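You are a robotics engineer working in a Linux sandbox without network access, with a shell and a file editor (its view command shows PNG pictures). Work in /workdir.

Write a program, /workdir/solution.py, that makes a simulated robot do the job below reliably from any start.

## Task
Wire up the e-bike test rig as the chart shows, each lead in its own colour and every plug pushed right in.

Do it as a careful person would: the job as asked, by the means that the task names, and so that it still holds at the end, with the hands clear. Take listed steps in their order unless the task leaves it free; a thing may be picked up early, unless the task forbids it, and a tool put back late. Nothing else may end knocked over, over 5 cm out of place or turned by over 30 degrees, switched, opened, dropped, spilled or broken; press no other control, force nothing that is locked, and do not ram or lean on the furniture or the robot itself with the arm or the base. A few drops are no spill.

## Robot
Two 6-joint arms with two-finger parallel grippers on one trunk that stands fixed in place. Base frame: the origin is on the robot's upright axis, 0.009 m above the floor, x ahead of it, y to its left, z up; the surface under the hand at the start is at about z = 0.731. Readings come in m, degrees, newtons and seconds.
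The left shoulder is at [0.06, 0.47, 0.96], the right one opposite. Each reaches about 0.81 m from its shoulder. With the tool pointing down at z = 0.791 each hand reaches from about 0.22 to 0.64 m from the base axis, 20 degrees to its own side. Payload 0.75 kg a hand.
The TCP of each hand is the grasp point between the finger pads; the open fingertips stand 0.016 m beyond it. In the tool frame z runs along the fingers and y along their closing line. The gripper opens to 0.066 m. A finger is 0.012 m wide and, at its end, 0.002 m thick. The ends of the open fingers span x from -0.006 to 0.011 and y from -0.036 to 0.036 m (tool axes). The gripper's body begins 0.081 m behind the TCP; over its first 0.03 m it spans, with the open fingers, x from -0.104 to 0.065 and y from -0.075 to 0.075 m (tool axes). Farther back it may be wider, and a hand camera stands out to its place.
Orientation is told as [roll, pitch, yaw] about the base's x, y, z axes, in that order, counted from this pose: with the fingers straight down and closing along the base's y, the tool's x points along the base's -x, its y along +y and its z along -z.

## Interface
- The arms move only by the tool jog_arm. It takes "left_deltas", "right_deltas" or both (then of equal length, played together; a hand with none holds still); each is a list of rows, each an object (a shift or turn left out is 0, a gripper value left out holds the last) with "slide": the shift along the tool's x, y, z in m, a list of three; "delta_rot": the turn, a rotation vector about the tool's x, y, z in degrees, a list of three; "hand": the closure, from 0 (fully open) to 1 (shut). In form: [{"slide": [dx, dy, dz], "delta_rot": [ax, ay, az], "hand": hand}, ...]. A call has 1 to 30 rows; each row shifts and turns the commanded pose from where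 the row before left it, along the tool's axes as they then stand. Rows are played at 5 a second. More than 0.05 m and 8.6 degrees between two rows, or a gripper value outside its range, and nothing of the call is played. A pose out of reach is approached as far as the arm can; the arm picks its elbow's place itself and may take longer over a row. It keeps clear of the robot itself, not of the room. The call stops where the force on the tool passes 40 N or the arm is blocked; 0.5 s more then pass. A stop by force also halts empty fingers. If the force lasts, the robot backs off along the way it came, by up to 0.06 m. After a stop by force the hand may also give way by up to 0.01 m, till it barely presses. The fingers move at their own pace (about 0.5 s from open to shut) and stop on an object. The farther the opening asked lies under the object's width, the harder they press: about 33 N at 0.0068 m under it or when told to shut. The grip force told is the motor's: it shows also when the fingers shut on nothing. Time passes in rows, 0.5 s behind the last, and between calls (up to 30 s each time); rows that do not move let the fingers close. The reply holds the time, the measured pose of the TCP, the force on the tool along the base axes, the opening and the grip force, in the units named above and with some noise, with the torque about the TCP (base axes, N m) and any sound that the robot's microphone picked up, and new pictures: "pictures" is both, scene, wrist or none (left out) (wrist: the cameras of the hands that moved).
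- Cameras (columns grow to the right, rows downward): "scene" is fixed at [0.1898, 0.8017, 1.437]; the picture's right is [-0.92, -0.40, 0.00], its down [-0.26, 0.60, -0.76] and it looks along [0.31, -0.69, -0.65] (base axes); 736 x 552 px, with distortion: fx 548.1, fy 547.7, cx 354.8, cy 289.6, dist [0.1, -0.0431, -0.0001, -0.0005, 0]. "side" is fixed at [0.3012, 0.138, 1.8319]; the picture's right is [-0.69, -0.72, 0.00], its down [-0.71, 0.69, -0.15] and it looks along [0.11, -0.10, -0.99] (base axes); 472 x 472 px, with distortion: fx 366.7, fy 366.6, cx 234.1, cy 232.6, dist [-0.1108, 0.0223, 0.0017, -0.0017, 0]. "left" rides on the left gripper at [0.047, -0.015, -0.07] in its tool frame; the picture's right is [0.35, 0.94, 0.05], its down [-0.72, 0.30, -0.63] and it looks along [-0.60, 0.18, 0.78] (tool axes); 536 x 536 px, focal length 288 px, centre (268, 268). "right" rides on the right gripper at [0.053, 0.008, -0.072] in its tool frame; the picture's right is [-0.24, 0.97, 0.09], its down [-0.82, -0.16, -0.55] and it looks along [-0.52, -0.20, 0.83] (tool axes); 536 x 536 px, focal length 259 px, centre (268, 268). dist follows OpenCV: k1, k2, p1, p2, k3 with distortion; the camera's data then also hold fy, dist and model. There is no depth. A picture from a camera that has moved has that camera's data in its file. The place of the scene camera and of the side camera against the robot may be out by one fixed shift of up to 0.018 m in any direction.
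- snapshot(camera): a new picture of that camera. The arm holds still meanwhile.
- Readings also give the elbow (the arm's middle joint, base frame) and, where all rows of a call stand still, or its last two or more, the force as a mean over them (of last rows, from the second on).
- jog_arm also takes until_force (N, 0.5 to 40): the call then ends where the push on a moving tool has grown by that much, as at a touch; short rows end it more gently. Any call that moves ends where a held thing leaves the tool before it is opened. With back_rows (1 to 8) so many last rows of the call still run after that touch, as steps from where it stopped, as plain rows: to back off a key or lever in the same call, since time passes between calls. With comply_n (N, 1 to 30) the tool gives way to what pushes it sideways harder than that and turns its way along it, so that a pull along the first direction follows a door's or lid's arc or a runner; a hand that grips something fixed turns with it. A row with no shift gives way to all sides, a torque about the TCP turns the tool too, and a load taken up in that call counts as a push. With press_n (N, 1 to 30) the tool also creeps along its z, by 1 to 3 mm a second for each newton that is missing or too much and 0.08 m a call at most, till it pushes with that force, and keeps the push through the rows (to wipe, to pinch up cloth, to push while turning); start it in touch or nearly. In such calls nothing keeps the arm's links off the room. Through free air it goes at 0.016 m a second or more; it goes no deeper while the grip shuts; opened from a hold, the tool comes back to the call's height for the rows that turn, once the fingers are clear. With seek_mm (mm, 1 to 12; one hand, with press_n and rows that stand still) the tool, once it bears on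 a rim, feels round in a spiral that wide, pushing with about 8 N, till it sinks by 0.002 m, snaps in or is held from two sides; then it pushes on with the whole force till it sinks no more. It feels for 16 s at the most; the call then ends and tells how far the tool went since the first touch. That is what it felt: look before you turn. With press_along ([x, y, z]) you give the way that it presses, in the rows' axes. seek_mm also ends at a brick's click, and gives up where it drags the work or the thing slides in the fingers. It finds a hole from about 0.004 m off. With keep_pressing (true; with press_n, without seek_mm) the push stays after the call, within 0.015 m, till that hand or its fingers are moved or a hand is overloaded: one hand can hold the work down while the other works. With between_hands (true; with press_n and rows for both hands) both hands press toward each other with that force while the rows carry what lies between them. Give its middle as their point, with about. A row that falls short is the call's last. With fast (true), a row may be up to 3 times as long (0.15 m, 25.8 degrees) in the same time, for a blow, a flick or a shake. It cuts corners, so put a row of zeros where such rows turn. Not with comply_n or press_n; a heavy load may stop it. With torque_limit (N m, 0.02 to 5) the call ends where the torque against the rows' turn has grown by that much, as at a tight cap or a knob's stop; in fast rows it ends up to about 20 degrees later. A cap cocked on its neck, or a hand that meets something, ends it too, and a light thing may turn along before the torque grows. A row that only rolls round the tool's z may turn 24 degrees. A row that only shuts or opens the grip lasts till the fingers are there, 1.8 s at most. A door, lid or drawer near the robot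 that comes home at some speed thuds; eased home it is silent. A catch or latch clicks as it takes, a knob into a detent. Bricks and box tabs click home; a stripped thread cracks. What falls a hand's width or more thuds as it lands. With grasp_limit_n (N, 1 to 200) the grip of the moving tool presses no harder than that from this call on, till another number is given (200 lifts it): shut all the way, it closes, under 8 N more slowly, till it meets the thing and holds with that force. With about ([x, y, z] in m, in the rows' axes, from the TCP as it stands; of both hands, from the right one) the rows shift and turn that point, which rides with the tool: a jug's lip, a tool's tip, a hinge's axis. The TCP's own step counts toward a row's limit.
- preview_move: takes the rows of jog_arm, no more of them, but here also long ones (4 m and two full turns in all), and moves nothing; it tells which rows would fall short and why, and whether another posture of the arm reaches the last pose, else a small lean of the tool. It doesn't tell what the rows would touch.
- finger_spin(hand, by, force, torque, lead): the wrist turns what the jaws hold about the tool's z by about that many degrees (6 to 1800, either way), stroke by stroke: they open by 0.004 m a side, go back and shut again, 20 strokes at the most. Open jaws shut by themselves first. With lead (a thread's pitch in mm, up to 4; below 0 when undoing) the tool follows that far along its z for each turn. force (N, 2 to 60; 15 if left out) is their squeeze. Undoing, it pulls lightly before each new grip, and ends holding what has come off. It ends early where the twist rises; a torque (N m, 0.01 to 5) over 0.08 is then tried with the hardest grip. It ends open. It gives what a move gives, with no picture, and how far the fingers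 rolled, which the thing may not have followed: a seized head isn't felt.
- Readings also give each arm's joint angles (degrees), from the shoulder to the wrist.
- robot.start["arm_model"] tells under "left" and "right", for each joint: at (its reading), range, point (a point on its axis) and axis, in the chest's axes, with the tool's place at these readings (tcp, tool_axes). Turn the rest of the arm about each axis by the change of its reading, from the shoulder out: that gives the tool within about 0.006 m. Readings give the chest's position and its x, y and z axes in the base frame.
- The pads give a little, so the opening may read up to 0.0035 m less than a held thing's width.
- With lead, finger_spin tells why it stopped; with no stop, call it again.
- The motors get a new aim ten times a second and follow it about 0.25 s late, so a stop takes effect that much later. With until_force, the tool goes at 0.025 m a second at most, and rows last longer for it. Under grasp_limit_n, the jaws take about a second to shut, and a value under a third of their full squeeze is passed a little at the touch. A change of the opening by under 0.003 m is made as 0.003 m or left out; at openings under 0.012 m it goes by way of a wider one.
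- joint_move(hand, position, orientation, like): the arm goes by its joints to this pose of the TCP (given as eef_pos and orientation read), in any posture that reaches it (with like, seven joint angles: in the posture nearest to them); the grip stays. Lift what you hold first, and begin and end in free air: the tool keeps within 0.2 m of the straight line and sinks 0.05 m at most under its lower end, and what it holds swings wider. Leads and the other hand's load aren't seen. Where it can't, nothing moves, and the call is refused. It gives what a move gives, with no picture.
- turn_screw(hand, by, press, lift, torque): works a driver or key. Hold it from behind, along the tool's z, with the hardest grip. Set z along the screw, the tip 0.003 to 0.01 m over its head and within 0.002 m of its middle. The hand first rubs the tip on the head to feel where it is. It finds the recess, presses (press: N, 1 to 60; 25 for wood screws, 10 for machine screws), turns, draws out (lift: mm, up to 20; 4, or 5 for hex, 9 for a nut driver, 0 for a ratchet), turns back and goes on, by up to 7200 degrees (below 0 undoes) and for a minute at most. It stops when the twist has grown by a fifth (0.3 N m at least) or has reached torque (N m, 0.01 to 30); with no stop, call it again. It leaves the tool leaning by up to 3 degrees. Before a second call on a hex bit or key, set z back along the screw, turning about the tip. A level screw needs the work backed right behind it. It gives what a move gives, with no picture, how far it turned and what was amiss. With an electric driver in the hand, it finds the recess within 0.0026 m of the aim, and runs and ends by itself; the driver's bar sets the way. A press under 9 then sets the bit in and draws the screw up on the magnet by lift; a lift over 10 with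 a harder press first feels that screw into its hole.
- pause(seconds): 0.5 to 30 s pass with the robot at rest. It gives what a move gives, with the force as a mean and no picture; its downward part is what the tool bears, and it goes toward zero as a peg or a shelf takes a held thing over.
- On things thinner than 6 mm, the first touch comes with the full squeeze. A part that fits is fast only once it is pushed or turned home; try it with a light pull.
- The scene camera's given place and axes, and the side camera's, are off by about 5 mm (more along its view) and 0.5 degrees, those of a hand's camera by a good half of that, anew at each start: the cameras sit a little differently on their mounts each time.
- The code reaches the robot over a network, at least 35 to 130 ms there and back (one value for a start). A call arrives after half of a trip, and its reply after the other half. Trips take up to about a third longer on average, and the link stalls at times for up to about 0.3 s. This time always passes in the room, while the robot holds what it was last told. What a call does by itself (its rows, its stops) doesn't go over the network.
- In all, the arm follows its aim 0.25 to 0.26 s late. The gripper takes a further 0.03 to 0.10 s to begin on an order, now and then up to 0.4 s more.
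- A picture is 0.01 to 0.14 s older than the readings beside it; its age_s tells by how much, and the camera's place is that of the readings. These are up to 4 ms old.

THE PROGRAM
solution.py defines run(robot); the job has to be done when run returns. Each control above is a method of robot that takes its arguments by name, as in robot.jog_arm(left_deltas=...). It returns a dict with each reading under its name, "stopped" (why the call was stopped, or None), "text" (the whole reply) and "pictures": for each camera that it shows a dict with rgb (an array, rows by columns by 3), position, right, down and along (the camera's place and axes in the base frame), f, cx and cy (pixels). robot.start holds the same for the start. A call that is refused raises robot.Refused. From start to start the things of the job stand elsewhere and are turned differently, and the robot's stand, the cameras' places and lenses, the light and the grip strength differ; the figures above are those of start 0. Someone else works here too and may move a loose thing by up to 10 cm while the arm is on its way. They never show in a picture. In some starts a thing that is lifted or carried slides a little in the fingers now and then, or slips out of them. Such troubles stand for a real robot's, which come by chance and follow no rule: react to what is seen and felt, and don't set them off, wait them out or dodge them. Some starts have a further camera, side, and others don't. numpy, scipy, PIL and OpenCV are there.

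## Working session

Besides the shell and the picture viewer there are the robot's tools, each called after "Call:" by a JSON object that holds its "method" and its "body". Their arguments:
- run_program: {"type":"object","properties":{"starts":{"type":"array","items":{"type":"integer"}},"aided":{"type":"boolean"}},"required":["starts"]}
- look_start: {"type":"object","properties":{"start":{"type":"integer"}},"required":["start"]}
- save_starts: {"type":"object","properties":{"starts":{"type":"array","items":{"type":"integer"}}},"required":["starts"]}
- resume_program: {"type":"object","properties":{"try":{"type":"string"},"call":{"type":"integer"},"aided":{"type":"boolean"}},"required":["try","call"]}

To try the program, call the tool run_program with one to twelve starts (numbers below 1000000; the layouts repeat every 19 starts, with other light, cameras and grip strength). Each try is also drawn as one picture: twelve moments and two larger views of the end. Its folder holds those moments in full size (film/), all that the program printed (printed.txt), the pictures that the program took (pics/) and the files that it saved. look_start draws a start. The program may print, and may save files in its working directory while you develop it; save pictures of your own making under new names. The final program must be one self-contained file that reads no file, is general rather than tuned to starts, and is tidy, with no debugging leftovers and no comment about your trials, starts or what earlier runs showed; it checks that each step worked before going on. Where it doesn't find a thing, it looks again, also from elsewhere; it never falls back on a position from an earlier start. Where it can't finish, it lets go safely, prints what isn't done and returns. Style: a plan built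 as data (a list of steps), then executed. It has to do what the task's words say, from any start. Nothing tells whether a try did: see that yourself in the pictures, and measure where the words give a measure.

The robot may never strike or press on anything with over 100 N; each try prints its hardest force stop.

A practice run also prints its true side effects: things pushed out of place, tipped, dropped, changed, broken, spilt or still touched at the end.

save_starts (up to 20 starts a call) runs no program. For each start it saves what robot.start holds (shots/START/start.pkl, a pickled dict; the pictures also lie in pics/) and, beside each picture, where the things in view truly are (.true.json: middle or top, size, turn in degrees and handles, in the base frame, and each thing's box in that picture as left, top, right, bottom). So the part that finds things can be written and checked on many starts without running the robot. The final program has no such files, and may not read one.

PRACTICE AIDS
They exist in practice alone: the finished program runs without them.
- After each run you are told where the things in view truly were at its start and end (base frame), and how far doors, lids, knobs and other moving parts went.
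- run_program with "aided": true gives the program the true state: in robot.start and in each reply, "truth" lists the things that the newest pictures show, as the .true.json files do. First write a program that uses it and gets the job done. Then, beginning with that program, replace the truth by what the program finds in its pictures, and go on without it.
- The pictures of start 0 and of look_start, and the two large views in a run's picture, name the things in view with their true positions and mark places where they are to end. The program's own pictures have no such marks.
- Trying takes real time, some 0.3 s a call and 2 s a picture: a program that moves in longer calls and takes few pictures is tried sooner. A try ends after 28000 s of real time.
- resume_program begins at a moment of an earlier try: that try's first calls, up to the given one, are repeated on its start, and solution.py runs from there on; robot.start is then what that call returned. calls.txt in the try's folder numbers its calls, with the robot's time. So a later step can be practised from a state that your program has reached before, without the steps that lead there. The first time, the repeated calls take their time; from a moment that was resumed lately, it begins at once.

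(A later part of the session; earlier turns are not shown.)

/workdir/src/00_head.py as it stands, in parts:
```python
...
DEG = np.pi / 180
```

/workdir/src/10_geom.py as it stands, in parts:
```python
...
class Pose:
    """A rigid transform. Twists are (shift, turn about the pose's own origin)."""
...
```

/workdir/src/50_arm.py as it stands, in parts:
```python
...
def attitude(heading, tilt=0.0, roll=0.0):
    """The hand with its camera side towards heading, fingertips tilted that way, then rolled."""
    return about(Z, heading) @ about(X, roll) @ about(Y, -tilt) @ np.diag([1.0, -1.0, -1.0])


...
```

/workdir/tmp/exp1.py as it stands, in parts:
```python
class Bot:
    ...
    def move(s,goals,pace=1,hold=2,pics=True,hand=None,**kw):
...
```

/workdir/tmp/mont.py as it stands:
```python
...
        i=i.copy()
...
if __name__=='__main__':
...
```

```bash
cd /workdir && ls -la . src tmp runs && cat mk.sh && cat src/00_head.py tmp/dev_head.py tmp/dev_tail.py src/10_geom.py
```

```text
.:
total 72
drwxr-xr-x  8 agent agent  4096 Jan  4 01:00 .
drwxr-xr-x 22 root  root   4096 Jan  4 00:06 ..
-rwxr-xr-x  1 agent agent   175 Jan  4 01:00 mk.sh
drwxr-xr-x  2 agent agent  4096 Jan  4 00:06 pics
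drwxr-xr-x  6 agent agent  4096 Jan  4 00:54 runs
drwxr-xr-x 22 agent agent  4096 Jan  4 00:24 shots
-rw-r--r--  1 agent agent 30234 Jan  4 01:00 solution.py
drwxr-xr-x  2 agent agent  4096 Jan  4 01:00 src
drwxr-xr-x  3 agent agent  4096 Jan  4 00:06 start0
drwxr-xr-x  2 agent agent  4096 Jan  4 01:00 tmp

runs:
total 24
drwxr-xr-x 6 agent agent 4096 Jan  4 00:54 .
drwxr-xr-x 8 agent agent 4096 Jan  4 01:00 ..
drwxr-xr-x 4 agent agent 4096 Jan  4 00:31 002_start0
drwxr-xr-x 4 agent agent 4096 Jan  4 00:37 003_start0
drwxr-xr-x 4 agent agent 4096 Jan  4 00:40 004_start0
drwxr-xr-x 4 agent agent 4096 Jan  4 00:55 005_start0

src:
total 40
drwxr-xr-x 2 agent agent  4096 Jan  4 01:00 .
drwxr-xr-x 8 agent agent  4096 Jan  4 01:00 ..
-rw-r--r-- 1 agent agent   765 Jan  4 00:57 00_head.py
-rw-r--r-- 1 agent agent  3025 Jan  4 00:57 10_geom.py
-rw-r--r-- 1 agent agent  7188 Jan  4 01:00 20_print.py
-rw-r--r-- 1 agent agent  3143 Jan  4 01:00 30_rig.py
-rw-r--r-- 1 agent agent 11820 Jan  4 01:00 50_arm.py

tmp:
total 52536
drwxr-xr-x 2 agent agent     4096 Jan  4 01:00 .
drwxr-xr-x 8 agent agent     4096 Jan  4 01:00 ..
-rw-r--r-- 1 agent agent     1427 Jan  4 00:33 ba.py
-rw-r--r-- 1 agent agent    22174 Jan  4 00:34 ba0.pkl
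-rw-r--r-- 1 agent agent 26752140 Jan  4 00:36 ba1.pkl
-rw-r--r-- 1 agent agent     3965 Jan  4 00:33 ba2.py
-rw-r--r-- 1 agent agent     1919 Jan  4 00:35 ba3.py
-rw-r--r-- 1 agent agent     1689 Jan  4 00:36 ba4.py
-rw-r--r-- 1 agent agent      897 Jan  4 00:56 ba5.py
-rw-r--r-- 1 agent agent     1630 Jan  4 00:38 base0.py
-rw-r--r-- 1 agent agent     2042 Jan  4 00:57 cal_kin.py
-rw-r--r-- 1 agent agent     3844 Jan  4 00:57 cal_text.py
-rw-r--r-- 1 agent agent     1163 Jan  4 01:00 dev_head.py
-rw-r--r-- 1 agent agent      301 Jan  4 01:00 dev_tail.py
-rw-r--r-- 1 agent agent     2153 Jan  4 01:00 exp1.py
-rw-r--r-- 1 agent agent      676 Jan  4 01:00 exp1b.py
-rw-r--r-- 1 agent agent     1061 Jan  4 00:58 hues.py
-rw-r--r-- 1 agent agent      589 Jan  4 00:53 k2.py
-rw-r--r-- 1 agent agent     1693 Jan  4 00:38 kin.py
-rw-r--r-- 1 agent agent     1042 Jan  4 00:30 lib.py
-rw-r--r-- 1 agent agent   149154 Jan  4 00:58 m.jpg
-rw-r--r-- 1 agent agent      914 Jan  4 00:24 mont.py
-rw-r--r-- 1 agent agent    31152 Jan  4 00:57 reg0.pkl
-rw-r--r-- 1 agent agent 26748034 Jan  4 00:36 rigcams.pkl
-rw-r--r-- 1 agent agent      289 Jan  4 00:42 show.py
#!/bin/bash
# usage: mk.sh extra files...
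cd /workdir; cat src/00_head.py tmp/dev_head.py $(ls src/[1-9]*.py) "$@" tmp/dev_tail.py > solution.py; python3 -c "import solution"
"""Wire up the e-bike test rig as its chart shows.

The hand cameras find the rig by its lettering and read the chart and the port
labels. From these a plan is built, one step for each plug. A plug is picked up
with its pin towards the hand camera, so that pin and socket are seen together;
it is steered into the socket by eye, pushed home, and checked after letting go.

Rig frame: origin in the middle of the row of sockets, x into them, y to the
left, z up. Lengths are in metres; angles in radians unless they say otherwise.
"""
from collections import namedtuple
from functools import lru_cache

import cv2
import numpy as np
from scipy.optimize import linear_sum_assignment
from scipy.spatial.transform import Rotation

X, Y, Z = np.eye(3)
DEG = np.pi / 180

import pickle as _pickle, time as _time
MMDEG = np.array([1e3, 1e3, 1e3, 57.3, 57.3, 57.3])
_LOG = []
_T0 = _time.time()
def trace(*a):
    def f(x):
        if isinstance(x, np.ndarray): return '[' + ' '.join(f'{v:.2f}' for v in x.ravel()) + ']'
        if isinstance(x, float): return f'{x:.3f}'
        return str(x)
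    print(f'#{len(_LOG)}', *map(f, a))
def _strip(r):
    return {k: ({c: {a: b for a, b in p.items() if a != 'rgb'} | {'png': cv2.imencode('.png', p['rgb'], [cv2.IMWRITE_PNG_COMPRESSION, 1])[1]} for c, p in v.items()} if k == 'pictures' else v) for k, v in r.items()}
_KEEP = {}
def keep(name, value):
    _KEEP[name, len(_LOG)] = value
class _Rec:
    def __init__(s, robot):
        s._r = robot; s.start = robot.start; s.Refused = robot.Refused
    def __getattr__(s, n):
        def call(**k):
            r = getattr(s._r, n)(**k)
            _LOG.append((n, k, _strip(r), _time.time() - _T0))
            ex = [l for l in r['text'].split('\n') if not l.startswith(('time', 'left_', 'right_', 'chest', 'left joints', 'right joints', 'taken'))]
            if ex: trace('!!', r.get('time'), *ex)
            return r
        return call

_run = run
def run(robot):
    try:
        _run(_Rec(robot))
    finally:
        _pickle.dump((_strip(robot.start), _LOG, _KEEP), open('log.pkl', 'wb'))
        print('real', round(_time.time() - _T0), 'cpu', round(_time.process_time()), 'pics', sum(len(x[2].get('pictures') or {}) for x in _LOG))


# ------------------------------------------------------------------ geometry

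def unit(v):
    return v / np.linalg.norm(v, axis=-1, keepdims=True)


def turn(rotvec):
    return cv2.Rodrigues(np.asarray(rotvec, float))[0]


def rotvec(matrix):
    return Rotation.from_matrix(matrix).as_rotvec()


def skew(v):
    return np.array([[0, -v[2], v[1]], [v[2], 0, -v[0]], [-v[1], v[0], 0]])


def wrap(angle):
    return (angle + np.pi) % (2 * np.pi) - np.pi


class Pose:
    """A rigid transform. Twists are (shift, turn about the pose's own origin)."""

    def __init__(self, p=(0, 0, 0), R=np.eye(3)):
        self.p, self.R = np.array(p, float), np.array(R, float)

    def __matmul__(self, other):
        return Pose(self.p + self.R @ other.p, self.R @ other.R)

    def __call__(self, points):
        return np.asarray(points) @ self.R.T + self.p

    def inv(self):
        return Pose(-self.R.T @ self.p, self.R.T)

    def shifted(self, shift):
        return Pose(self.p + shift, self.R)

    def plus(self, twist):
        return Pose(self.p + twist[:3], turn(twist[3:]) @ self.R)

    def minus(self, other):
        return np.r_[self.p - other.p, rotvec(self.R @ other.R.T)]


def frame(position, axes):
    u, _, vt = np.linalg.svd(np.array(axes, float).T)
    return Pose(position, u @ vt)


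def camera_pose(picture):
    return frame(picture["position"], [picture[k] for k in ("right", "down", "along")])


class View:
    """A hand camera's picture, with the camera's pose in some frame."""

    def __init__(self, picture, pose):
        self.picture, self.pose, self.f = picture, pose, picture["f"]
        self.rgb = np.asarray(picture["rgb"], np.float32)
        self.grey = cv2.cvtColor(self.rgb, cv2.COLOR_RGB2GRAY)
        self.centre = np.array([picture["cx"], picture["cy"]]) - 0.5

    def local(self, points):
        return (np.asarray(points) - self.pose.p) @ self.pose.R

    def project(self, points):
        q = self.local(points)
        return self.centre + self.f * q[..., :2] / np.maximum(q[..., 2:], 1e-4)

    def rays(self, pixels):
        xy = (np.asarray(pixels) - self.centre) / self.f
        return np.concatenate([xy, np.ones_like(xy[..., :1])], -1) @ self.pose.R.T

    def on_level(self, pixels, z):
        rays = self.rays(pixels)
        return self.pose.p + rays * (z - self.pose.p[2]) / np.minimum(rays[..., 2:], -1e-3)

    def inside(self, pixels, margin=2):
        size = np.array(self.grey.shape[::-1])
        return np.all((pixels >= margin) & (pixels <= size - 1 - margin), axis=-1)


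def sample(image, pixels):
    """Interpolate an image at a two-dimensional array of pixel positions."""
    pixels = np.clip(pixels, -10, 5000).astype(np.float32)
    return cv2.remap(image, pixels, None, cv2.INTER_LINEAR, borderMode=cv2.BORDER_REPLICATE)


def vertex(before, peak, after):
    """Where the parabola through three samples has its top, from the middle one."""
    return np.clip(0.5 * (after - before) / np.maximum(2 * peak - before - after, 1e-9), -1, 1)
```

```bash
cd /workdir && cat src/20_print.py src/30_rig.py
```

```text
# ----------------------------------------------------------- printed lettering

# A bold sans-serif face: advance and strokes (x, y pairs), capitals 100 high.
GLYPHS = {
    " ": (40, []),
    "A": (105, [(15, 6, 49, 93, 56, 93, 90, 6), (28, 33, 77, 33)]),
    "B": (105, [(20, 52, 62, 52, 76, 57, 82, 72, 76, 87, 60, 92, 20, 92, 20, 8, 64, 8, 82, 14,
                 88, 29, 82, 45, 62, 52)]),
    "C": (105, [(88, 74, 77, 88, 56, 93, 35, 88, 21, 72, 16, 50, 21, 28, 35, 12, 56, 7, 77, 12,
                 90, 28)]),
    "D": (105, [(20, 8, 20, 92, 50, 92, 71, 86, 84, 71, 88, 51, 84, 30, 71, 14, 52, 8, 20, 8)]),
    "E": (97, [(81, 92, 20, 92, 20, 8, 84, 8), (20, 51, 77, 51)]),
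    "H": (105, [(20, 6, 20, 94), (85, 6, 85, 94), (20, 52, 85, 52)]),
    "I": (40, [(20, 6, 20, 94)]),
    "K": (105, [(20, 6, 20, 94), (28, 41, 81, 94), (50, 52, 86, 6)]),
    "L": (89, [(20, 94, 20, 8, 77, 8)]),
    "M": (121, [(19, 6, 19, 93, 30, 93, 60, 7, 91, 93, 102, 93, 102, 6)]),
    "N": (105, [(19, 6, 19, 93, 27, 93, 78, 7, 86, 7, 86, 94)]),
    "O": (113, [(56, 93, 35, 88, 21, 72, 16, 50, 21, 28, 35, 12, 56, 7, 78, 12, 92, 28, 97, 50,
                 92, 72, 78, 88, 56, 93)]),
    "P": (97, [(20, 6, 20, 92, 56, 92, 75, 85, 81, 68, 75, 50, 56, 43, 20, 43)]),
    "R": (105, [(20, 6, 20, 92, 60, 92, 79, 86, 85, 70, 79, 53, 60, 46, 20, 46), (63, 44, 87, 6)]),
    "S": (97, [(78, 77, 68, 90, 48, 94, 27, 89, 18, 73, 27, 58, 70, 44, 81, 28, 71, 11, 48, 6,
                25, 11, 15, 24)]),
    "T": (89, [(9, 92, 80, 92), (44, 92, 44, 6)]),
    "V": (97, [(14, 94, 48, 7, 83, 94)]),
    "Y": (97, [(17, 94, 48, 44, 80, 94), (48, 44, 48, 6)]),
    "1": (81, [(16, 79, 40, 93, 44, 93, 44, 8), (16, 7, 70, 7)]),
    "2": (81, [(16, 76, 23, 89, 41, 94, 58, 89, 64, 72, 56, 55, 25, 29, 14, 8, 69, 8)]),
    "3": (81, [(16, 77, 24, 90, 41, 94, 57, 89, 63, 74, 56, 58, 36, 52, 58, 46, 66, 29, 59, 12,
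                41, 6, 22, 11, 14, 24)]),
    "4": (81, [(57, 6, 57, 93, 49, 93, 10, 33, 10, 28, 72, 28)]),
    "5": (81, [(65, 93, 21, 93, 17, 52, 43, 58, 60, 51, 67, 33, 60, 13, 41, 6, 23, 11, 15, 23)]),
    "6": (81, [(63, 82, 56, 91, 43, 94, 26, 87, 17, 69, 15, 48, 18, 26, 27, 11, 42, 6, 59, 13,
                66, 32, 60, 50, 44, 57, 29, 52, 18, 38)]),
}
KERNING = {"AY": -13, "TA": -11, "L ": -3}


@lru_cache(None)
def lettering(text):
    """The text's ink, with a margin, and the pen's column before each letter and at the end."""
    pen = np.cumsum([10] + [GLYPHS[letter][0] + KERNING.get(text[i:i + 2], 0)
                            for i, letter in enumerate(text)])
    ink = np.zeros((136, pen[-1] + 10), np.uint8)
    for letter, x in zip(text, pen):
        for stroke in GLYPHS[letter][1]:
            points = np.reshape(stroke, (-1, 2)) * (1, -1) + (x, 118)
            cv2.polylines(ink, [points.astype(np.int32)], False, 255, 18)
    ink[:17] = ink[120:] = 0
    return ink.astype(np.float32), pen


# A flat pattern in space: its middle, its full extent across and downward, and its looks.
Mark = namedtuple("Mark", "middle across down image")
Match = namedtuple("Match", "point pixel score")


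def text_marks(text, middle, up, width, height, letters, light=False):
    """A line of text of this advance width and capital height, in pieces of a few letters."""
    ink, pen = lettering(text)
    column = -Y * width / (pen[-1] - pen[0])
    marks = []
    for piece in np.array_split(np.arange(len(text)), max(1, len(text) // letters)):
        first, last = pen[piece[0]] - 10, pen[piece[-1] + 1] + 10
        if text[piece[0]:piece[-1] + 1].strip():
            marks.append(Mark(middle + column * (first + last - ink.shape[1]) / 2,
                              column * (last - first), -up * height * ink.shape[0] / 100,
                              ink[:, first:last] * (1 if light else -1)))
    return marks


def disc_mark(middle, diameter):
    radius = np.hypot(*np.mgrid[-19.5:20, -19.5:20])
    return Mark(middle, -2 * diameter * Y, -2 * diameter * Z, np.float32(radius > 10) * 255)


def find_mark(view, mark, reach):
    """The best match of a mark within so many pixels of where the view's pose puts it."""
    spans = np.array([mark.across, mark.down])
    ends = view.project(mark.middle + np.array([spans, -spans]) / 2)
    sides = ends[0] - ends[1]
    length = np.linalg.norm(sides, axis=1)
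    if not view.inside(ends).all() or np.linalg.det(sides) < 5 * length.max():
        return None
    count = np.clip(length * 1.3, 8, np.array(mark.image.shape[::-1]) / 2.5).astype(int)
    density = count / length
    pad = np.ceil(density * reach).astype(int) + 1
    steps = spans / count[:, None]
    i, j = (np.arange(n + 2 * p) - p - (n - 1) / 2 for n, p in zip(count, pad))
    grid = mark.middle + i[None, :, None] * steps[0] + j[:, None, None] * steps[1]
    pattern = cv2.resize(mark.image, tuple(count.tolist()), interpolation=cv2.INTER_AREA)
    pattern = cv2.GaussianBlur(pattern, (0, 0), 0.6 * density[0], sigmaY=0.6 * density[1])
    scores = cv2.matchTemplate(sample(view.grey, view.project(grid)), pattern, cv2.TM_CCOEFF_NORMED)
    _, best, _, (c, r) = cv2.minMaxLoc(scores[1:-1, 1:-1])
    offset = np.array([c + 1 + vertex(*scores[r + 1, c:c + 3]),
                       r + 1 + vertex(*scores[r:r + 3, c + 1])]) - pad
    return Match(mark.middle, view.project(mark.middle + offset @ steps), best)


def pixel_jacobian(view, points):
    """How the points' pixels change with a twist of the camera."""
    q = view.local(points)
    by_local = np.zeros((len(q), 2, 3))
    by_local[:, 0, 0] = by_local[:, 1, 1] = view.f / q[:, 2]
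    by_local[:, :, 2] = -view.f * q[:, :2] / q[:, 2:] ** 2
    by_point = by_local @ view.pose.R.T
    return np.concatenate([-by_point, np.cross(by_point, (points - view.pose.p)[:, None])], 2)


def register(view, marks, prior, spread, reaches):
    """Correct the view's pose by the marks in sight and a prior pose with this covariance.

    Returns how many marks agree and the information that they give on the pose.
    """
    agree, information = 0, None
    stiffness = np.linalg.inv(spread)
    for reach in reaches:
        found = [m for m in (find_mark(view, mark, reach) for mark in marks) if m and m.score > 0.7]
        if len(found) < 3:
            view.pose = prior
            return 0, None
        points, pixels, scores = (np.array(column) for column in zip(*found))
        miss = pixels - view.project(points)
        near = np.linalg.norm(miss[:, None] - miss, axis=2) < max(0.4 * reach, 4)
        weight = near[(near @ (scores - 0.6)).argmax()] * 1.0
        for tolerance in np.geomspace(max(reach / 4, 0.7), 0.7, 6):
            J = pixel_jacobian(view, points).reshape(-1, 6)
            weights = np.repeat(weight, 2) / 0.4 ** 2
            information = J.T * weights @ J
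            pull = J.T * weights @ miss.ravel() - stiffness @ view.pose.minus(prior)
            view.pose = view.pose.plus(np.linalg.solve(information + stiffness, pull))
            miss = pixels - view.project(points)
            weight = 1 / (1 + (miss ** 2).sum(1) / (2 * tolerance) ** 2) ** 2
        agree = int((np.linalg.norm(miss, axis=1) < 1.5).sum())
    return agree, information


# ------------------------------------------------------------------- the rig

TABLE_Z = -0.032
CONTROLLER_Y = (2.5 - np.arange(6)) * 0.03992
BLOCK_Y = (0.3548, 0.2698, 0.1848, -0.1848, -0.2698, -0.3548)
CONTROLLER_TOP, BLOCK_TOP = 0.0344, 0.0284
SOCKET_DIAMETER = 0.0064
PRINT_SHIFT = 0.00025 * Y
PORT_NAMES = ("BRAKE", "DISPLAY", "HEADLAMP", "HORN", "TAIL LAMP", "THROTTLE")


def aspect(text):
    """A text's advance width over its capital height."""
    pen = lettering(text)[1]
    return (pen[-1] - pen[0]) / 100


def controller_marks():
    marks = text_marks("CONTROLLER  36 V", PRINT_SHIFT + (0.0519, 0, CONTROLLER_TOP), X,
                       0.1703, 0.013, 2)
    for number, y in enumerate(CONTROLLER_Y, 1):
        top, front = PRINT_SHIFT + (0.0168, y, CONTROLLER_TOP), PRINT_SHIFT + (0, y, 0.0218)
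        marks += text_marks(str(number), top, X, 0.0202, 0.025, 1)
        marks += text_marks(str(number), front, Z, 0.015, 0.0185, 1)
    return marks


def socket_marks():
    return [disc_mark(y * Y, SOCKET_DIAMETER) for y in (*CONTROLLER_Y, *BLOCK_Y)]


def label_marks(name, y, letters):
    """A port's name as it would stand on the top and on the front of the block at y."""
    top, front = PRINT_SHIFT + (0.0181, y, BLOCK_TOP), PRINT_SHIFT + (0, y, 0.0189)
    wide = 0.0682
    narrow = min(wide, 0.012 * aspect(name))
    return (text_marks(name, top, X, wide, wide / aspect(name), letters)
            + text_marks(name, front, Z, narrow, narrow / aspect(name), letters))


def controller_front():
    """The controller's numbered sockets as one mark."""
    scale, width, height = 4000, 0.24, 0.044
    middle = 0.014 * Z
    image = np.zeros((int(height * scale), int(width * scale)), np.float32)
    for mark in controller_marks() + socket_marks()[:6]:
        if mark.middle[0] == 0:
            corner = (middle - mark.middle + (mark.across + mark.down) / 2)[1:]
            left, top = np.round((corner + (width / 2, height / 2)) * scale).astype(int)
            size = np.round(-(mark.across + mark.down)[1:] * scale).astype(int)
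            piece = cv2.resize(mark.image - mark.image.max(), tuple(size.tolist()))
            image[top:top + size[1], left:left + size[0]] += piece
    return Mark(middle, -width * Y, -height * Z, image)


def spot_rig(view):
    """The rig's rough pose in the view's frame, whose x axis points at it, and a score."""
    front, best = controller_front(), (None, 0)
    for distance in np.geomspace(0.2, 0.44, 11):
        for yaw in (-9, 0, 9):
            for roll in (-3.5, 0, 3.5):
                ahead = view.pose.p + distance * X - 0.17 * Z
                axes = turn(yaw * DEG * Z) @ turn(roll * DEG * X)
                guess = Mark(ahead + front.middle, axes @ front.across, axes @ front.down, front.image)
                match = find_mark(view, guess, (230, 45))
                if match and match.score > best[1]:
                    ray = view.rays(match.pixel)
                    spot = view.pose.p + ray * ((ahead - view.pose.p) @ axes[:, 0]) / (ray @ axes[:, 0])
                    best = Pose(spot - front.middle, axes), match.score
    return best
```

```bash
cd /workdir && cat src/50_arm.py tmp/exp1.py tmp/exp1b.py tmp/lib.py
```

```text
# ---------------------------------------------------------------------- arms

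FINGERS_DOWN = np.diag([-1.0, 1.0, -1.0])
FULL_OPENING = 0.066
FINGERTIP = 0.016


def about(axis, angle):
    c, s = np.cos(angle), np.sin(angle)
    if axis is Z:
        return np.array([[c, -s, 0], [s, c, 0], [0, 0, 1]])
    if axis is Y:
        return np.array([[c, 0, s], [0, 1, 0], [-s, 0, c]])
    return np.array([[1, 0, 0], [0, c, -s], [0, s, c]])


def attitude(heading, tilt=0.0, roll=0.0):
    """The hand with its camera side towards heading, fingertips tilted that way, then rolled."""
    return about(Z, heading) @ about(X, roll) @ about(Y, -tilt) @ np.diag([1.0, -1.0, -1.0])


def attitude_angles(R):
    heading, roll, tilt = Rotation.from_matrix(R * (1, -1, -1)).as_euler("ZXY")
    return np.array([heading, -tilt, roll])


class Linkage:
    """The arm's ideal geometry in the base frame: a turret, two links and a spherical wrist."""

    def __init__(self, start, side):
        model = start["arm_model"][side]
        chest = frame(start["chest position"], start["chest axes"])
        self.shoulder, elbow, wrist = chest(model["point"])[[1, 3, 5]]
        self.upper, self.fore, self.hand = np.linalg.norm(
            np.diff([self.shoulder, elbow, wrist, chest(model["tcp"])], axis=0), axis=1)
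        self.crank = np.arctan2(0.06, 0.3)
        sense = np.sign(model["axis"][0][2])
        self.sense = np.array([sense, 1, 1, sense, 1, sense])
        self.low, self.high = np.delete(model["range"], 2, axis=0).T * DEG

    def angles(self, reading):
        return np.delete(reading, 2) * self.sense * DEG

    def forward(self, q):
        """The tool's pose and the twist that each joint gives it."""
        turret = about(Z, q[0])
        elbow = self.shoulder + turret @ about(Y, q[1] + self.crank)[:, 2] * self.upper
        forearm = turret @ about(Y, q[1] + q[2]) @ about(Z, q[3])
        wrist = elbow + forearm[:, 2] * self.fore
        R = forearm @ about(Y, q[4]) @ about(Z, q[5])
        tool = Pose(wrist + R[:, 2] * self.hand, R)
        axes = np.array([Z, turret[:, 1], turret[:, 1], forearm[:, 2], forearm[:, 1], R[:, 2]])
        levers = tool.p - np.array([self.shoulder, self.shoulder, elbow, wrist, wrist, wrist])
        return tool, np.vstack([np.cross(axes, levers).T, axes.T])

    def stretch(self, pose):
        """How much of its full length the arm needs for the pose."""
        wrist = pose.p - pose.R[:, 2] * self.hand
        return np.linalg.norm(wrist - self.shoulder) / (self.upper + self.fore)

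    def inverse(self, pose, near=None):
        """Joint angles for the pose, continuing from near, or else with the wrist bent down."""
        x, y, z = pose.p - pose.R[:, 2] * self.hand - self.shoulder
        cosine = (x * x + y * y + z * z - self.upper ** 2 - self.fore ** 2) / (2 * self.upper * self.fore)
        bend = np.arccos(np.clip(cosine, -1, 1))
        lean = np.arctan2(np.hypot(x, y), z) - np.arctan2(self.fore * np.sin(bend),
                                                          self.upper + self.fore * np.cos(bend))
        heading = np.arctan2(y, x)
        M = (about(Z, heading) @ about(Y, lean + bend)).T @ pose.R
        q = np.array([heading, lean - self.crank, bend + self.crank, np.arctan2(M[1, 2], M[0, 2]),
                      np.arccos(np.clip(M[2, 2], -1, 1)), np.arctan2(M[2, 1], -M[2, 0])])
        if near is None:
            return q
        flipped = q * (1, 1, 1, 1, -1, 1) + np.pi * np.array([0, 0, 0, 1, 0, 1])
        return near + min(wrap(q - near), wrap(flipped - near), key=np.linalg.norm)

    def loads(self, q):
        """Levers of the arm's weight about each joint, roughly, from their middle values."""
        upper, fore = np.sin(q[1] + self.crank), np.sin(q[1] + q[2])
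        return np.array([0, 0.65 * upper + 0.35 * fore - 0.6, fore - 0.8, 0, 0, 0])


class Slack:
    """Learns how far each joint's command must lead it, by its load and direction of travel."""

    def __init__(self):
        self.state = np.zeros((6, 6))
        self.state[:, 2] = np.array([0.17, 0.75, 0.45, 0.1, 0.22, 0.05]) * DEG
        self.state[1, 1], self.state[1, 3] = -2.0 * DEG, 0.7 * DEG
        self.size = np.array([0.15, 0.5, 0.4, 0.1, 0.25, 0.1]) * DEG
        self.spread = np.array([np.diag((np.array([1, 3, 0.7, 2, 0.2, 0.2]) * size) ** 2)
                                for size in self.size])

    @staticmethod
    def features(loads, way):
        return np.stack([np.ones(6), loads, way, way * loads, way > 0, way < 0], axis=1)

    def lead(self, loads, way):
        return (self.features(loads, way) * self.state).sum(1)

    def learn(self, loads, way, lead, joints, distance):
        for j, feature in enumerate(self.features(loads, way)):
            drift = (self.size[j] * (0.05 + min(distance, 0.25))) ** 2
            self.spread[j] += np.diag([0, 0, 0, 0, drift, drift])
            if joints[j]:
                gain = self.spread[j] @ feature
                gain /= feature @ gain + (0.1 * self.size[j]) ** 2
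                self.state[j] += gain * (lead[j] - feature @ self.state[j])
                self.spread[j] -= np.outer(gain, feature @ self.spread[j])


class Arm:
    """One arm: its readings, its command, and where its hand truly is in the rig frame.

    The truth differs from the readings by errors that are estimated from pictures of the rig:
    the base's place (4), the joints' zeros (6), their sag (6) and the camera's seat (6).
    """

    def __init__(self, start, side):
        self.side, self.sign = side, 1 if side == "left" else -1
        self.linkage, self.slack = Linkage(start, side), Slack()
        self.read(start)
        self.command, self.way = self.reading, np.zeros(6)
        self.seat = self.reading.inv() @ camera_pose(start["pictures"][side])
        self.rig = Pose()
        self.zeros, self.sag = np.zeros(6), np.zeros(6)
        self.spread = np.diag(np.r_[0.03, 0.03, 0.015, 0.12, 1e-4, 0.015, 0.02, [0.04] * 3,
                                    [0.01] * 6, [0.004] * 3, [0.006] * 3] ** 2)

    def read(self, reply):
        angles = reply[self.side + "_orientation"]
        self.reading = Pose(reply[self.side + "_eef_pos"],
                            Rotation.from_euler("xyz", angles, degrees=True).as_matrix() @ FINGERS_DOWN)
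        self.q = self.linkage.inverse(self.reading, self.linkage.angles(reply[self.side + "_joint angles"]))
        self.width = reply[self.side + "_width"]
        self.force = np.array(reply[self.side + "_contact_force"])

    def error(self, q):
        return self.zeros + self.sag * self.linkage.loads(q)

    @property
    def tool(self):
        return self.rig.inv() @ self.linkage.forward(self.q + self.error(self.q))[0]

    def joints_for(self, tool, near=None):
        q = self.linkage.inverse(self.rig @ tool, near)
        return q - self.error(q)

    def stretch(self, tool):
        return self.linkage.stretch(self.rig @ tool)

    def allows(self, q, margin=4 * DEG):
        return bool(np.all((q > self.linkage.low + margin) & (q < self.linkage.high - margin)))

    def calibrate(self, view, marks, guess=None):
        """Place the view by the rig's marks and learn from it. Returns how many marks agree."""
        tool, J = self.linkage.forward(self.q + self.error(self.q))
        camera = tool @ self.seat
        J[:3] -= skew(camera.p - tool.p) @ J[3:]
        by_rig = -np.c_[np.eye(6, 3), np.r_[np.cross(Z, camera.p - self.rig.p), Z]]
        H = np.kron(np.eye(2), self.rig.R.T) @ np.c_[by_rig, J, J * self.linkage.loads(self.q),
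                                                     np.kron(np.eye(2), tool.R)]
        prior = self.rig.inv() @ camera
        spread = H @ self.spread @ H.T + np.diag([0.001] * 3 + [0.005] * 3) ** 2
        view.pose = guess or prior
        agree, information = register(view, marks, prior, spread, (24, 6, 2))
        if agree >= 4:
            gain = self.spread @ H.T @ np.linalg.inv(spread)
            change = gain @ view.pose.minus(prior)
            self.spread -= gain @ (spread - np.linalg.inv(information + np.linalg.inv(spread))) @ gain.T
            self.rig = self.rig.plus(np.r_[change[:3], 0, 0, change[3]])
            self.zeros += change[4:10]
            self.sag += change[10:16]
            self.seat = self.seat.plus(change[16:])
        trace("cal", self.side, agree, view.pose.minus(prior) * MMDEG)
        return agree

    def route(self, goal, start=None):
        """Joint angles along a straight way to the goal that the wrist can follow, or None."""
        first, q0 = (self.tool, self.q) if start is None else (start, self.joints_for(start))
        begin, end = attitude_angles(first.R), attitude_angles(goal.R)
        swing = wrap(end[0] - begin[0])
        goal_q = self.joints_for(goal)
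        best, best_cost = None, np.inf
        for around in (swing, swing - np.copysign(2 * np.pi, swing)):
            change = np.r_[around, end[1:] - begin[1:]]
            count = 2 + int(max(np.linalg.norm(goal.p - first.p) / 0.02, np.abs(change).max() / 0.07))
            for upright in (0, 0.5, 1) if count > 6 else (0,):
                path = [q0]
                for t in np.linspace(0, 1, count)[1:]:
                    heading, tilt, roll = begin + t * change
                    lean = 1 - upright * np.sin(np.pi * t)
                    pose = Pose(first.p + t * (goal.p - first.p), attitude(heading, lean * tilt, lean * roll))
                    path.append(self.joints_for(pose, path[-1]))
                    if self.stretch(pose) > 0.992 or not self.allows(path[-1], DEG):
                        break
                else:
                    steps = np.abs(np.diff(path, axis=0)).max(axis=1)
                    cost = steps.sum() + 5 * steps.max() + 0.3 * upright
                    if cost < best_cost and np.allclose(path[-1], goal_q, atol=0.01):
                        best, best_cost = np.array(path), cost
            if best is not None:
                break
        return best

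    def commands(self, path):
        """Commanded poses that take the joints along the path in spite of their friction."""
        poses = []
        for before, q in zip(path, path[1:]):
            self.way = np.where(np.abs(q - before) > 0.02 * DEG, np.sign(q - before), self.way)
            poses.append(self.linkage.forward(q + self.slack.lead(self.linkage.loads(q), self.way))[0])
        return poses

    def rows(self, poses, pace):
        """Rows through the commanded poses, each at most pace times as long as an ordinary one."""
        poses = [self.command] + poses
        twists = np.array([b.minus(a) for a, b in zip(poses, poses[1:])])
        lengths = np.maximum(np.linalg.norm(twists[:, :3], axis=1) / 0.049,
                             np.linalg.norm(twists[:, 3:], axis=1) / (8.4 * DEG)) + 1e-9
        along = np.r_[0, np.cumsum(lengths)]
        rows = []
        for s in np.linspace(0, along[-1], int(np.ceil(along[-1] / pace)) + 1)[1:]:
            i = min(np.searchsorted(along, s), len(twists)) - 1
            pose = poses[i].plus(twists[i] * (s - along[i]) / lengths[i])
            step = self.command.inv() @ pose
            rows.append({"slide": step.p.tolist(), "delta_rot": (rotvec(step.R) / DEG).tolist()})
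            self.command = pose
        return rows

    def learn_slack(self, path):
        lead = self.linkage.inverse(self.command, self.q) - self.q
        moved = np.abs(path[-1] - path[-2]) > 0.02 * DEG
        self.slack.learn(self.linkage.loads(self.q), self.way, lead,
                         moved & np.array([1, 1, 1, 0, 1, 0], bool), np.abs(path[-1] - path[0])[:3].max())
        trace("slack", self.side, "lead", lead / DEG, "way", self.way * moved, "miss", self.linkage.forward(self.q)[0].minus(self.linkage.forward(path[-1])[0]) * MMDEG)

class Bot:
    def __init__(s,robot):
        s.robot=robot;s.arms=[Arm(robot.start,h) for h in('left','right')]
    def move(s,goals,pace=1,hold=2,pics=True,hand=None,**kw):
        paths={a:a.route(g) for a,g in goals.items()}
        for a,p in paths.items():
            if p is None: print('no route',a.side,a.stretch(goals[a]),a.joints_for(goals[a])/DEG)
        paths={a:p for a,p in paths.items() if p is not None}
        if not paths: return {}
        rows={a:a.rows(a.commands(p),pace) for a,p in paths.items()}
        n=max(map(len,rows.values()))+hold
        rows={a:r+[{'slide':[0,0,0]} for _ in range(n-len(r))] for a,r in rows.items()}
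        if hand is not None:
            for r in rows.values(): r[0]['hand']=hand
        for i in range(0,n,30):
            k=dict(kw)
            if pace>1: k['fast']=True
            if pics and i+30>=n: k['pictures']='wrist'
            r=s.robot.jog_arm(**{a.side+'_deltas':x[i:i+30] for a,x in rows.items()},**k)
        for a in s.arms: a.read(r)
        s.r=r;trace('t',r['time'],'rows',n)
        for a,p in paths.items(): a.learn_slack(p)
        return {a:View(r['pictures'][a.side],a.tool@a.seat) for a in paths} if pics else {}
def survey(robot):
    b=Bot(robot);L,R=b.arms
    V=b.move({a:Pose([0.36,0.17*a.sign,0.935],attitude(np.pi,-42*DEG)) for a in b.arms},2)
    S={a:spot_rig(v) for a,v in V.items()}
    for a,(p,sc) in S.items(): trace(a.side,sc,p.p,rotvec(p.R)/DEG)
    lead=max(S,key=lambda a:S[a][1]);rig=S[lead][0]
    names=['BRAKE','DISPLAY','HEADLAMP','HORN','TAIL LAMP','THROTTLE']
    M=controller_marks()+socket_marks()+[m for n,y in zip(names,BLOCK_Y) for m in label_marks(n,y,2)]
    for a in b.arms:
        a.rig=Pose([*rig.p[:2],0.772],about(Z,rotvec(rig.R)[2]))
        a.calibrate(V[a],M,S[a][0].inv()@V[a].pose if S[a][1]>.6 else None)
        trace(a.side,a.rig.p*1e3,rotvec(a.rig.R)/DEG)
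    return b,M,lead
def cal(b,V,M):
    for a,v in V.items():
        a.calibrate(v,M);keep(a.side,(v.pose.p,v.pose.R))
def report(b):
    for a in b.arms: trace(a.side,'rig',a.rig.p*1e3,rotvec(a.rig.R)/DEG,'zeros',a.zeros/DEG,'sag',a.sag/DEG,'seat',a.seat.p*1e3)
def run(robot):
    b,M,lead=survey(robot);L,R=b.arms
    def at(a,p,R):
        p=np.array(p,float)
        while a.stretch(Pose(p,R))>0.96: p[1]+=0.01*a.sign
        return Pose(p,R)
    cal(b,b.move({a:at(a,[-0.24,0.17*a.sign,0.23],attitude(np.pi,-8*DEG)) for a in b.arms},2),M)
    a=L if L.rig.p[1]>0 else R;o=R if a is L else L
    cal(b,b.move({a:at(a,[-0.02,0,0.33],attitude(np.pi,-55*DEG)),o:at(o,[-0.1,0.3*o.sign,0.1],attitude(np.pi,-30*DEG))},2),M)
    cal(b,b.move({a:at(a,[-0.1,0.2*a.sign,0.12],attitude(np.pi,-20*DEG)) for a in b.arms},2),M)
    cal(b,b.move({a:at(a,[-0.15,0.28*a.sign,0.08],attitude(a.sign*np.pi/2,25*DEG)) for a in b.arms},2),M)
    report(b)
import pickle,json,numpy as np,cv2,sys
from scipy.spatial.transform import Rotation as Rot
sys.path.insert(0,'/workdir/tmp')
from mont import mont
np.set_printoptions(precision=4,suppress=True,linewidth=200)
def start(s): return pickle.load(open(f'/workdir/shots/{s}/start.pkl','rb'))
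def truth(s): return json.load(open(f'/workdir/shots/{s}/pics/000_scene.true.json'))['things']
def proj(c,P):
    R=np.array([c['right'],c['down'],c['along']]);q=(np.asarray(P)-c['position'])@R.T
    z=np.maximum(q[...,2],1e-6)
    x=q[...,0]/z;y=q[...,1]/z
    if 'dist' in c:
        k1,k2,p1,p2,k3=c['dist'];r=np.minimum(x*x+y*y,2);g=1+k1*r+k2*r*r
        x,y=x*g+2*p1*x*y+p2*(r+2*x*x),y*g+p1*(r+2*y*y)+2*p2*x*y
    return np.stack([c['cx']+c['f']*x,c['cy']+c.get('fy',c['f'])*y],-1)
def top(c,z,x0=0.15,x1=0.95,y0=-0.7,y1=0.7,res=0.001):
    X,Y=np.meshgrid(np.arange(x1,x0,-res),np.arange(y1,y0,-res),indexing='ij')
    uv=proj(c,np.stack([X,Y,X*0+z],-1)).astype(np.float32)
    return cv2.remap(c['rgb'][...,::-1],uv[...,0],uv[...,1],cv2.INTER_CUBIC)
```

View /workdir/start0/pics/000_scene.png

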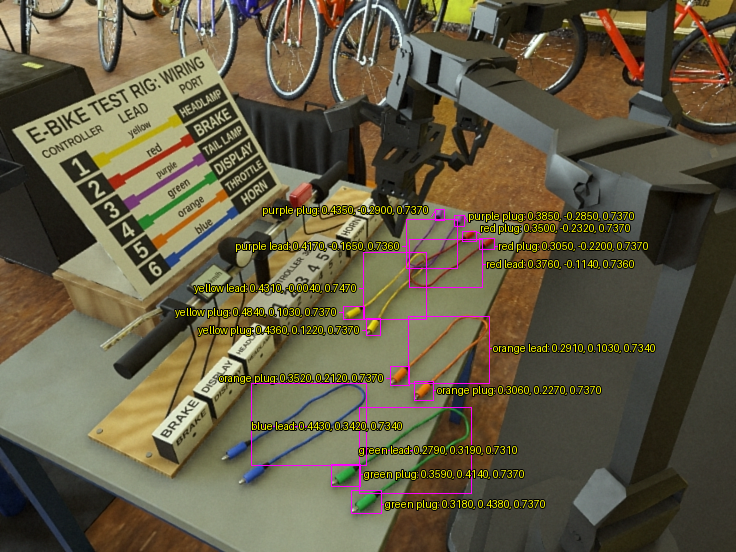

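```bash
cd /workdir && cat tmp/mont.py tmp/show.py; ls runs/005_start0 runs/005_start0/pics runs/004_start0/pics; cat runs/005_start0/calls.txt | head -20
```

```text
import cv2,sys,numpy as np
def mont(files,out,cols,scale=1.0,labels=None):
    ims=[cv2.imread(f) if isinstance(f,str) else f for f in files]
    ims=[cv2.resize(i,None,fx=scale,fy=scale,interpolation=cv2.INTER_AREA if scale<1 else cv2.INTER_CUBIC) for i in ims]
    h=max(i.shape[0] for i in ims); w=max(i.shape[1] for i in ims)
    rows=(len(ims)+cols-1)//cols
    M=np.zeros((rows*h,cols*w,3),np.uint8)
    for k,i in enumerate(ims):
        if i.ndim==2: i=cv2.cvtColor(i,cv2.COLOR_GRAY2BGR)
        i=i.copy()
        lab=labels[k] if labels else (files[k].split('/')[-1] if isinstance(files[k],str) else '')
        cv2.putText(i,str(lab),(4,14),0,0.45,(0,0,0),3);cv2.putText(i,str(lab),(4,14),0,0.45,(0,255,255),1)
        M[k//cols*h:k//cols*h+i.shape[0],k%cols*w:k%cols*w+i.shape[1]]=i
    cv2.imwrite(out,M)
if __name__=='__main__':
    mont(sys.argv[4:],sys.argv[1],int(sys.argv[2]),float(sys.argv[3]))
import sys;sys.path.insert(0,'/workdir/tmp')
from lib import *
L=pickle.load(open(sys.argv[1]+'/log.pkl','rb'))
ids=[int(a) for a in sys.argv[4:]]
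mont([L[i][3]['pictures'][L[i][0]]['rgb'][:,:,::-1].copy() for i in ids],'/workdir/tmp/m.jpg',int(sys.argv[2]),float(sys.argv[3]),labels=ids)
runs/004_start0/pics:
000_left.json
000_left.png
000_right.json
000_right.png
000_scene.json
000_scene.png
000_side.json
000_side.png
002_left.json
002_left.png
004_left.json
004_left.png
005_left.json
005_left.png
006_left.json
006_left.png
007_left.json
007_left.png
009_left.json
009_left.png
010_left.json
010_left.png
011_left.json
011_left.png
013_left.json
013_left.png
021_left.json
021_left.png
029_left.json
029_left.png
037_left.json
037_left.png
045_left.json
045_left.png
053_left.json
053_left.png
061_left.json
061_left.png

runs/005_start0:
calls.txt
film
film.png
log.pkl
pics
printed.txt
solution.py

runs/005_start0/pics:
000_left.json
000_left.png
000_right.json
000_right.png
000_scene.json
000_scene.png
000_side.json
000_side.png
002_left.json
002_left.png
003_left.json
003_left.png
005_left.json
005_left.png
006_left.json
006_left.png
007_left.json
007_left.png
008_left.json
008_left.png
010_left.json
010_left.png
011_left.json
011_left.png
012_left.json
012_left.png
015_left.json
015_left.png
016_left.json
016_left.png
017_left.json
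017_left.png
019_left.json
019_left.png
020_left.json
020_left.png
021_left.json
021_left.png
022_left.json
022_left.png
023_left.json
023_left.png
025_left.json
025_left.png
026_left.json
026_left.png
027_left.json
027_left.png
028_left.json
028_left.png
031_right.json
031_right.png
032_right.json
032_right.png
033_right.json
033_right.png
035_right.json
035_right.png
037_right.json
037_right.png
039_right.json
039_right.png
040_right.json
040_right.png
041_right.json
041_right.png
042_right.json
042_right.png
043_right.json
043_right.png
045_right.json
045_right.png
046_right.json
046_right.png
1 2.0 s jog_arm
2 4.0 s jog_arm
3 5.3 s jog_arm
4 6.7 s jog_arm
5 8.5 s jog_arm
6 9.4 s jog_arm
7 10.4 s jog_arm
8 11.6 s jog_arm
9 12.8 s jog_arm
10 13.7 s jog_arm
11 17.1 s jog_arm
12 20.1 s jog_arm
13 21.1 s jog_arm
14 22.2 s jog_arm
15 23.4 s jog_arm
16 24.4 s jog_arm
17 25.6 s jog_arm
18 26.6 s jog_arm
19 27.6 s jog_arm
20 28.6 s jog_arm
```

```bash
cd /workdir && cat > tmp/exp2.py <<'EOF'
def run(robot):
    b=Bot(robot);L,R=b.arms
    V=b.move({a:Pose([0.36,0.17*a.sign,0.935],attitude(np.pi,-42*DEG)) for a in b.arms},2)
    V=b.move({a:Pose([0.33,0.17*a.sign,0.98],attitude(np.pi,-30*DEG)) for a in b.arms},2)
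EOF
./mk.sh tmp/exp1.py tmp/exp2.py
```

```text
(no output)
```

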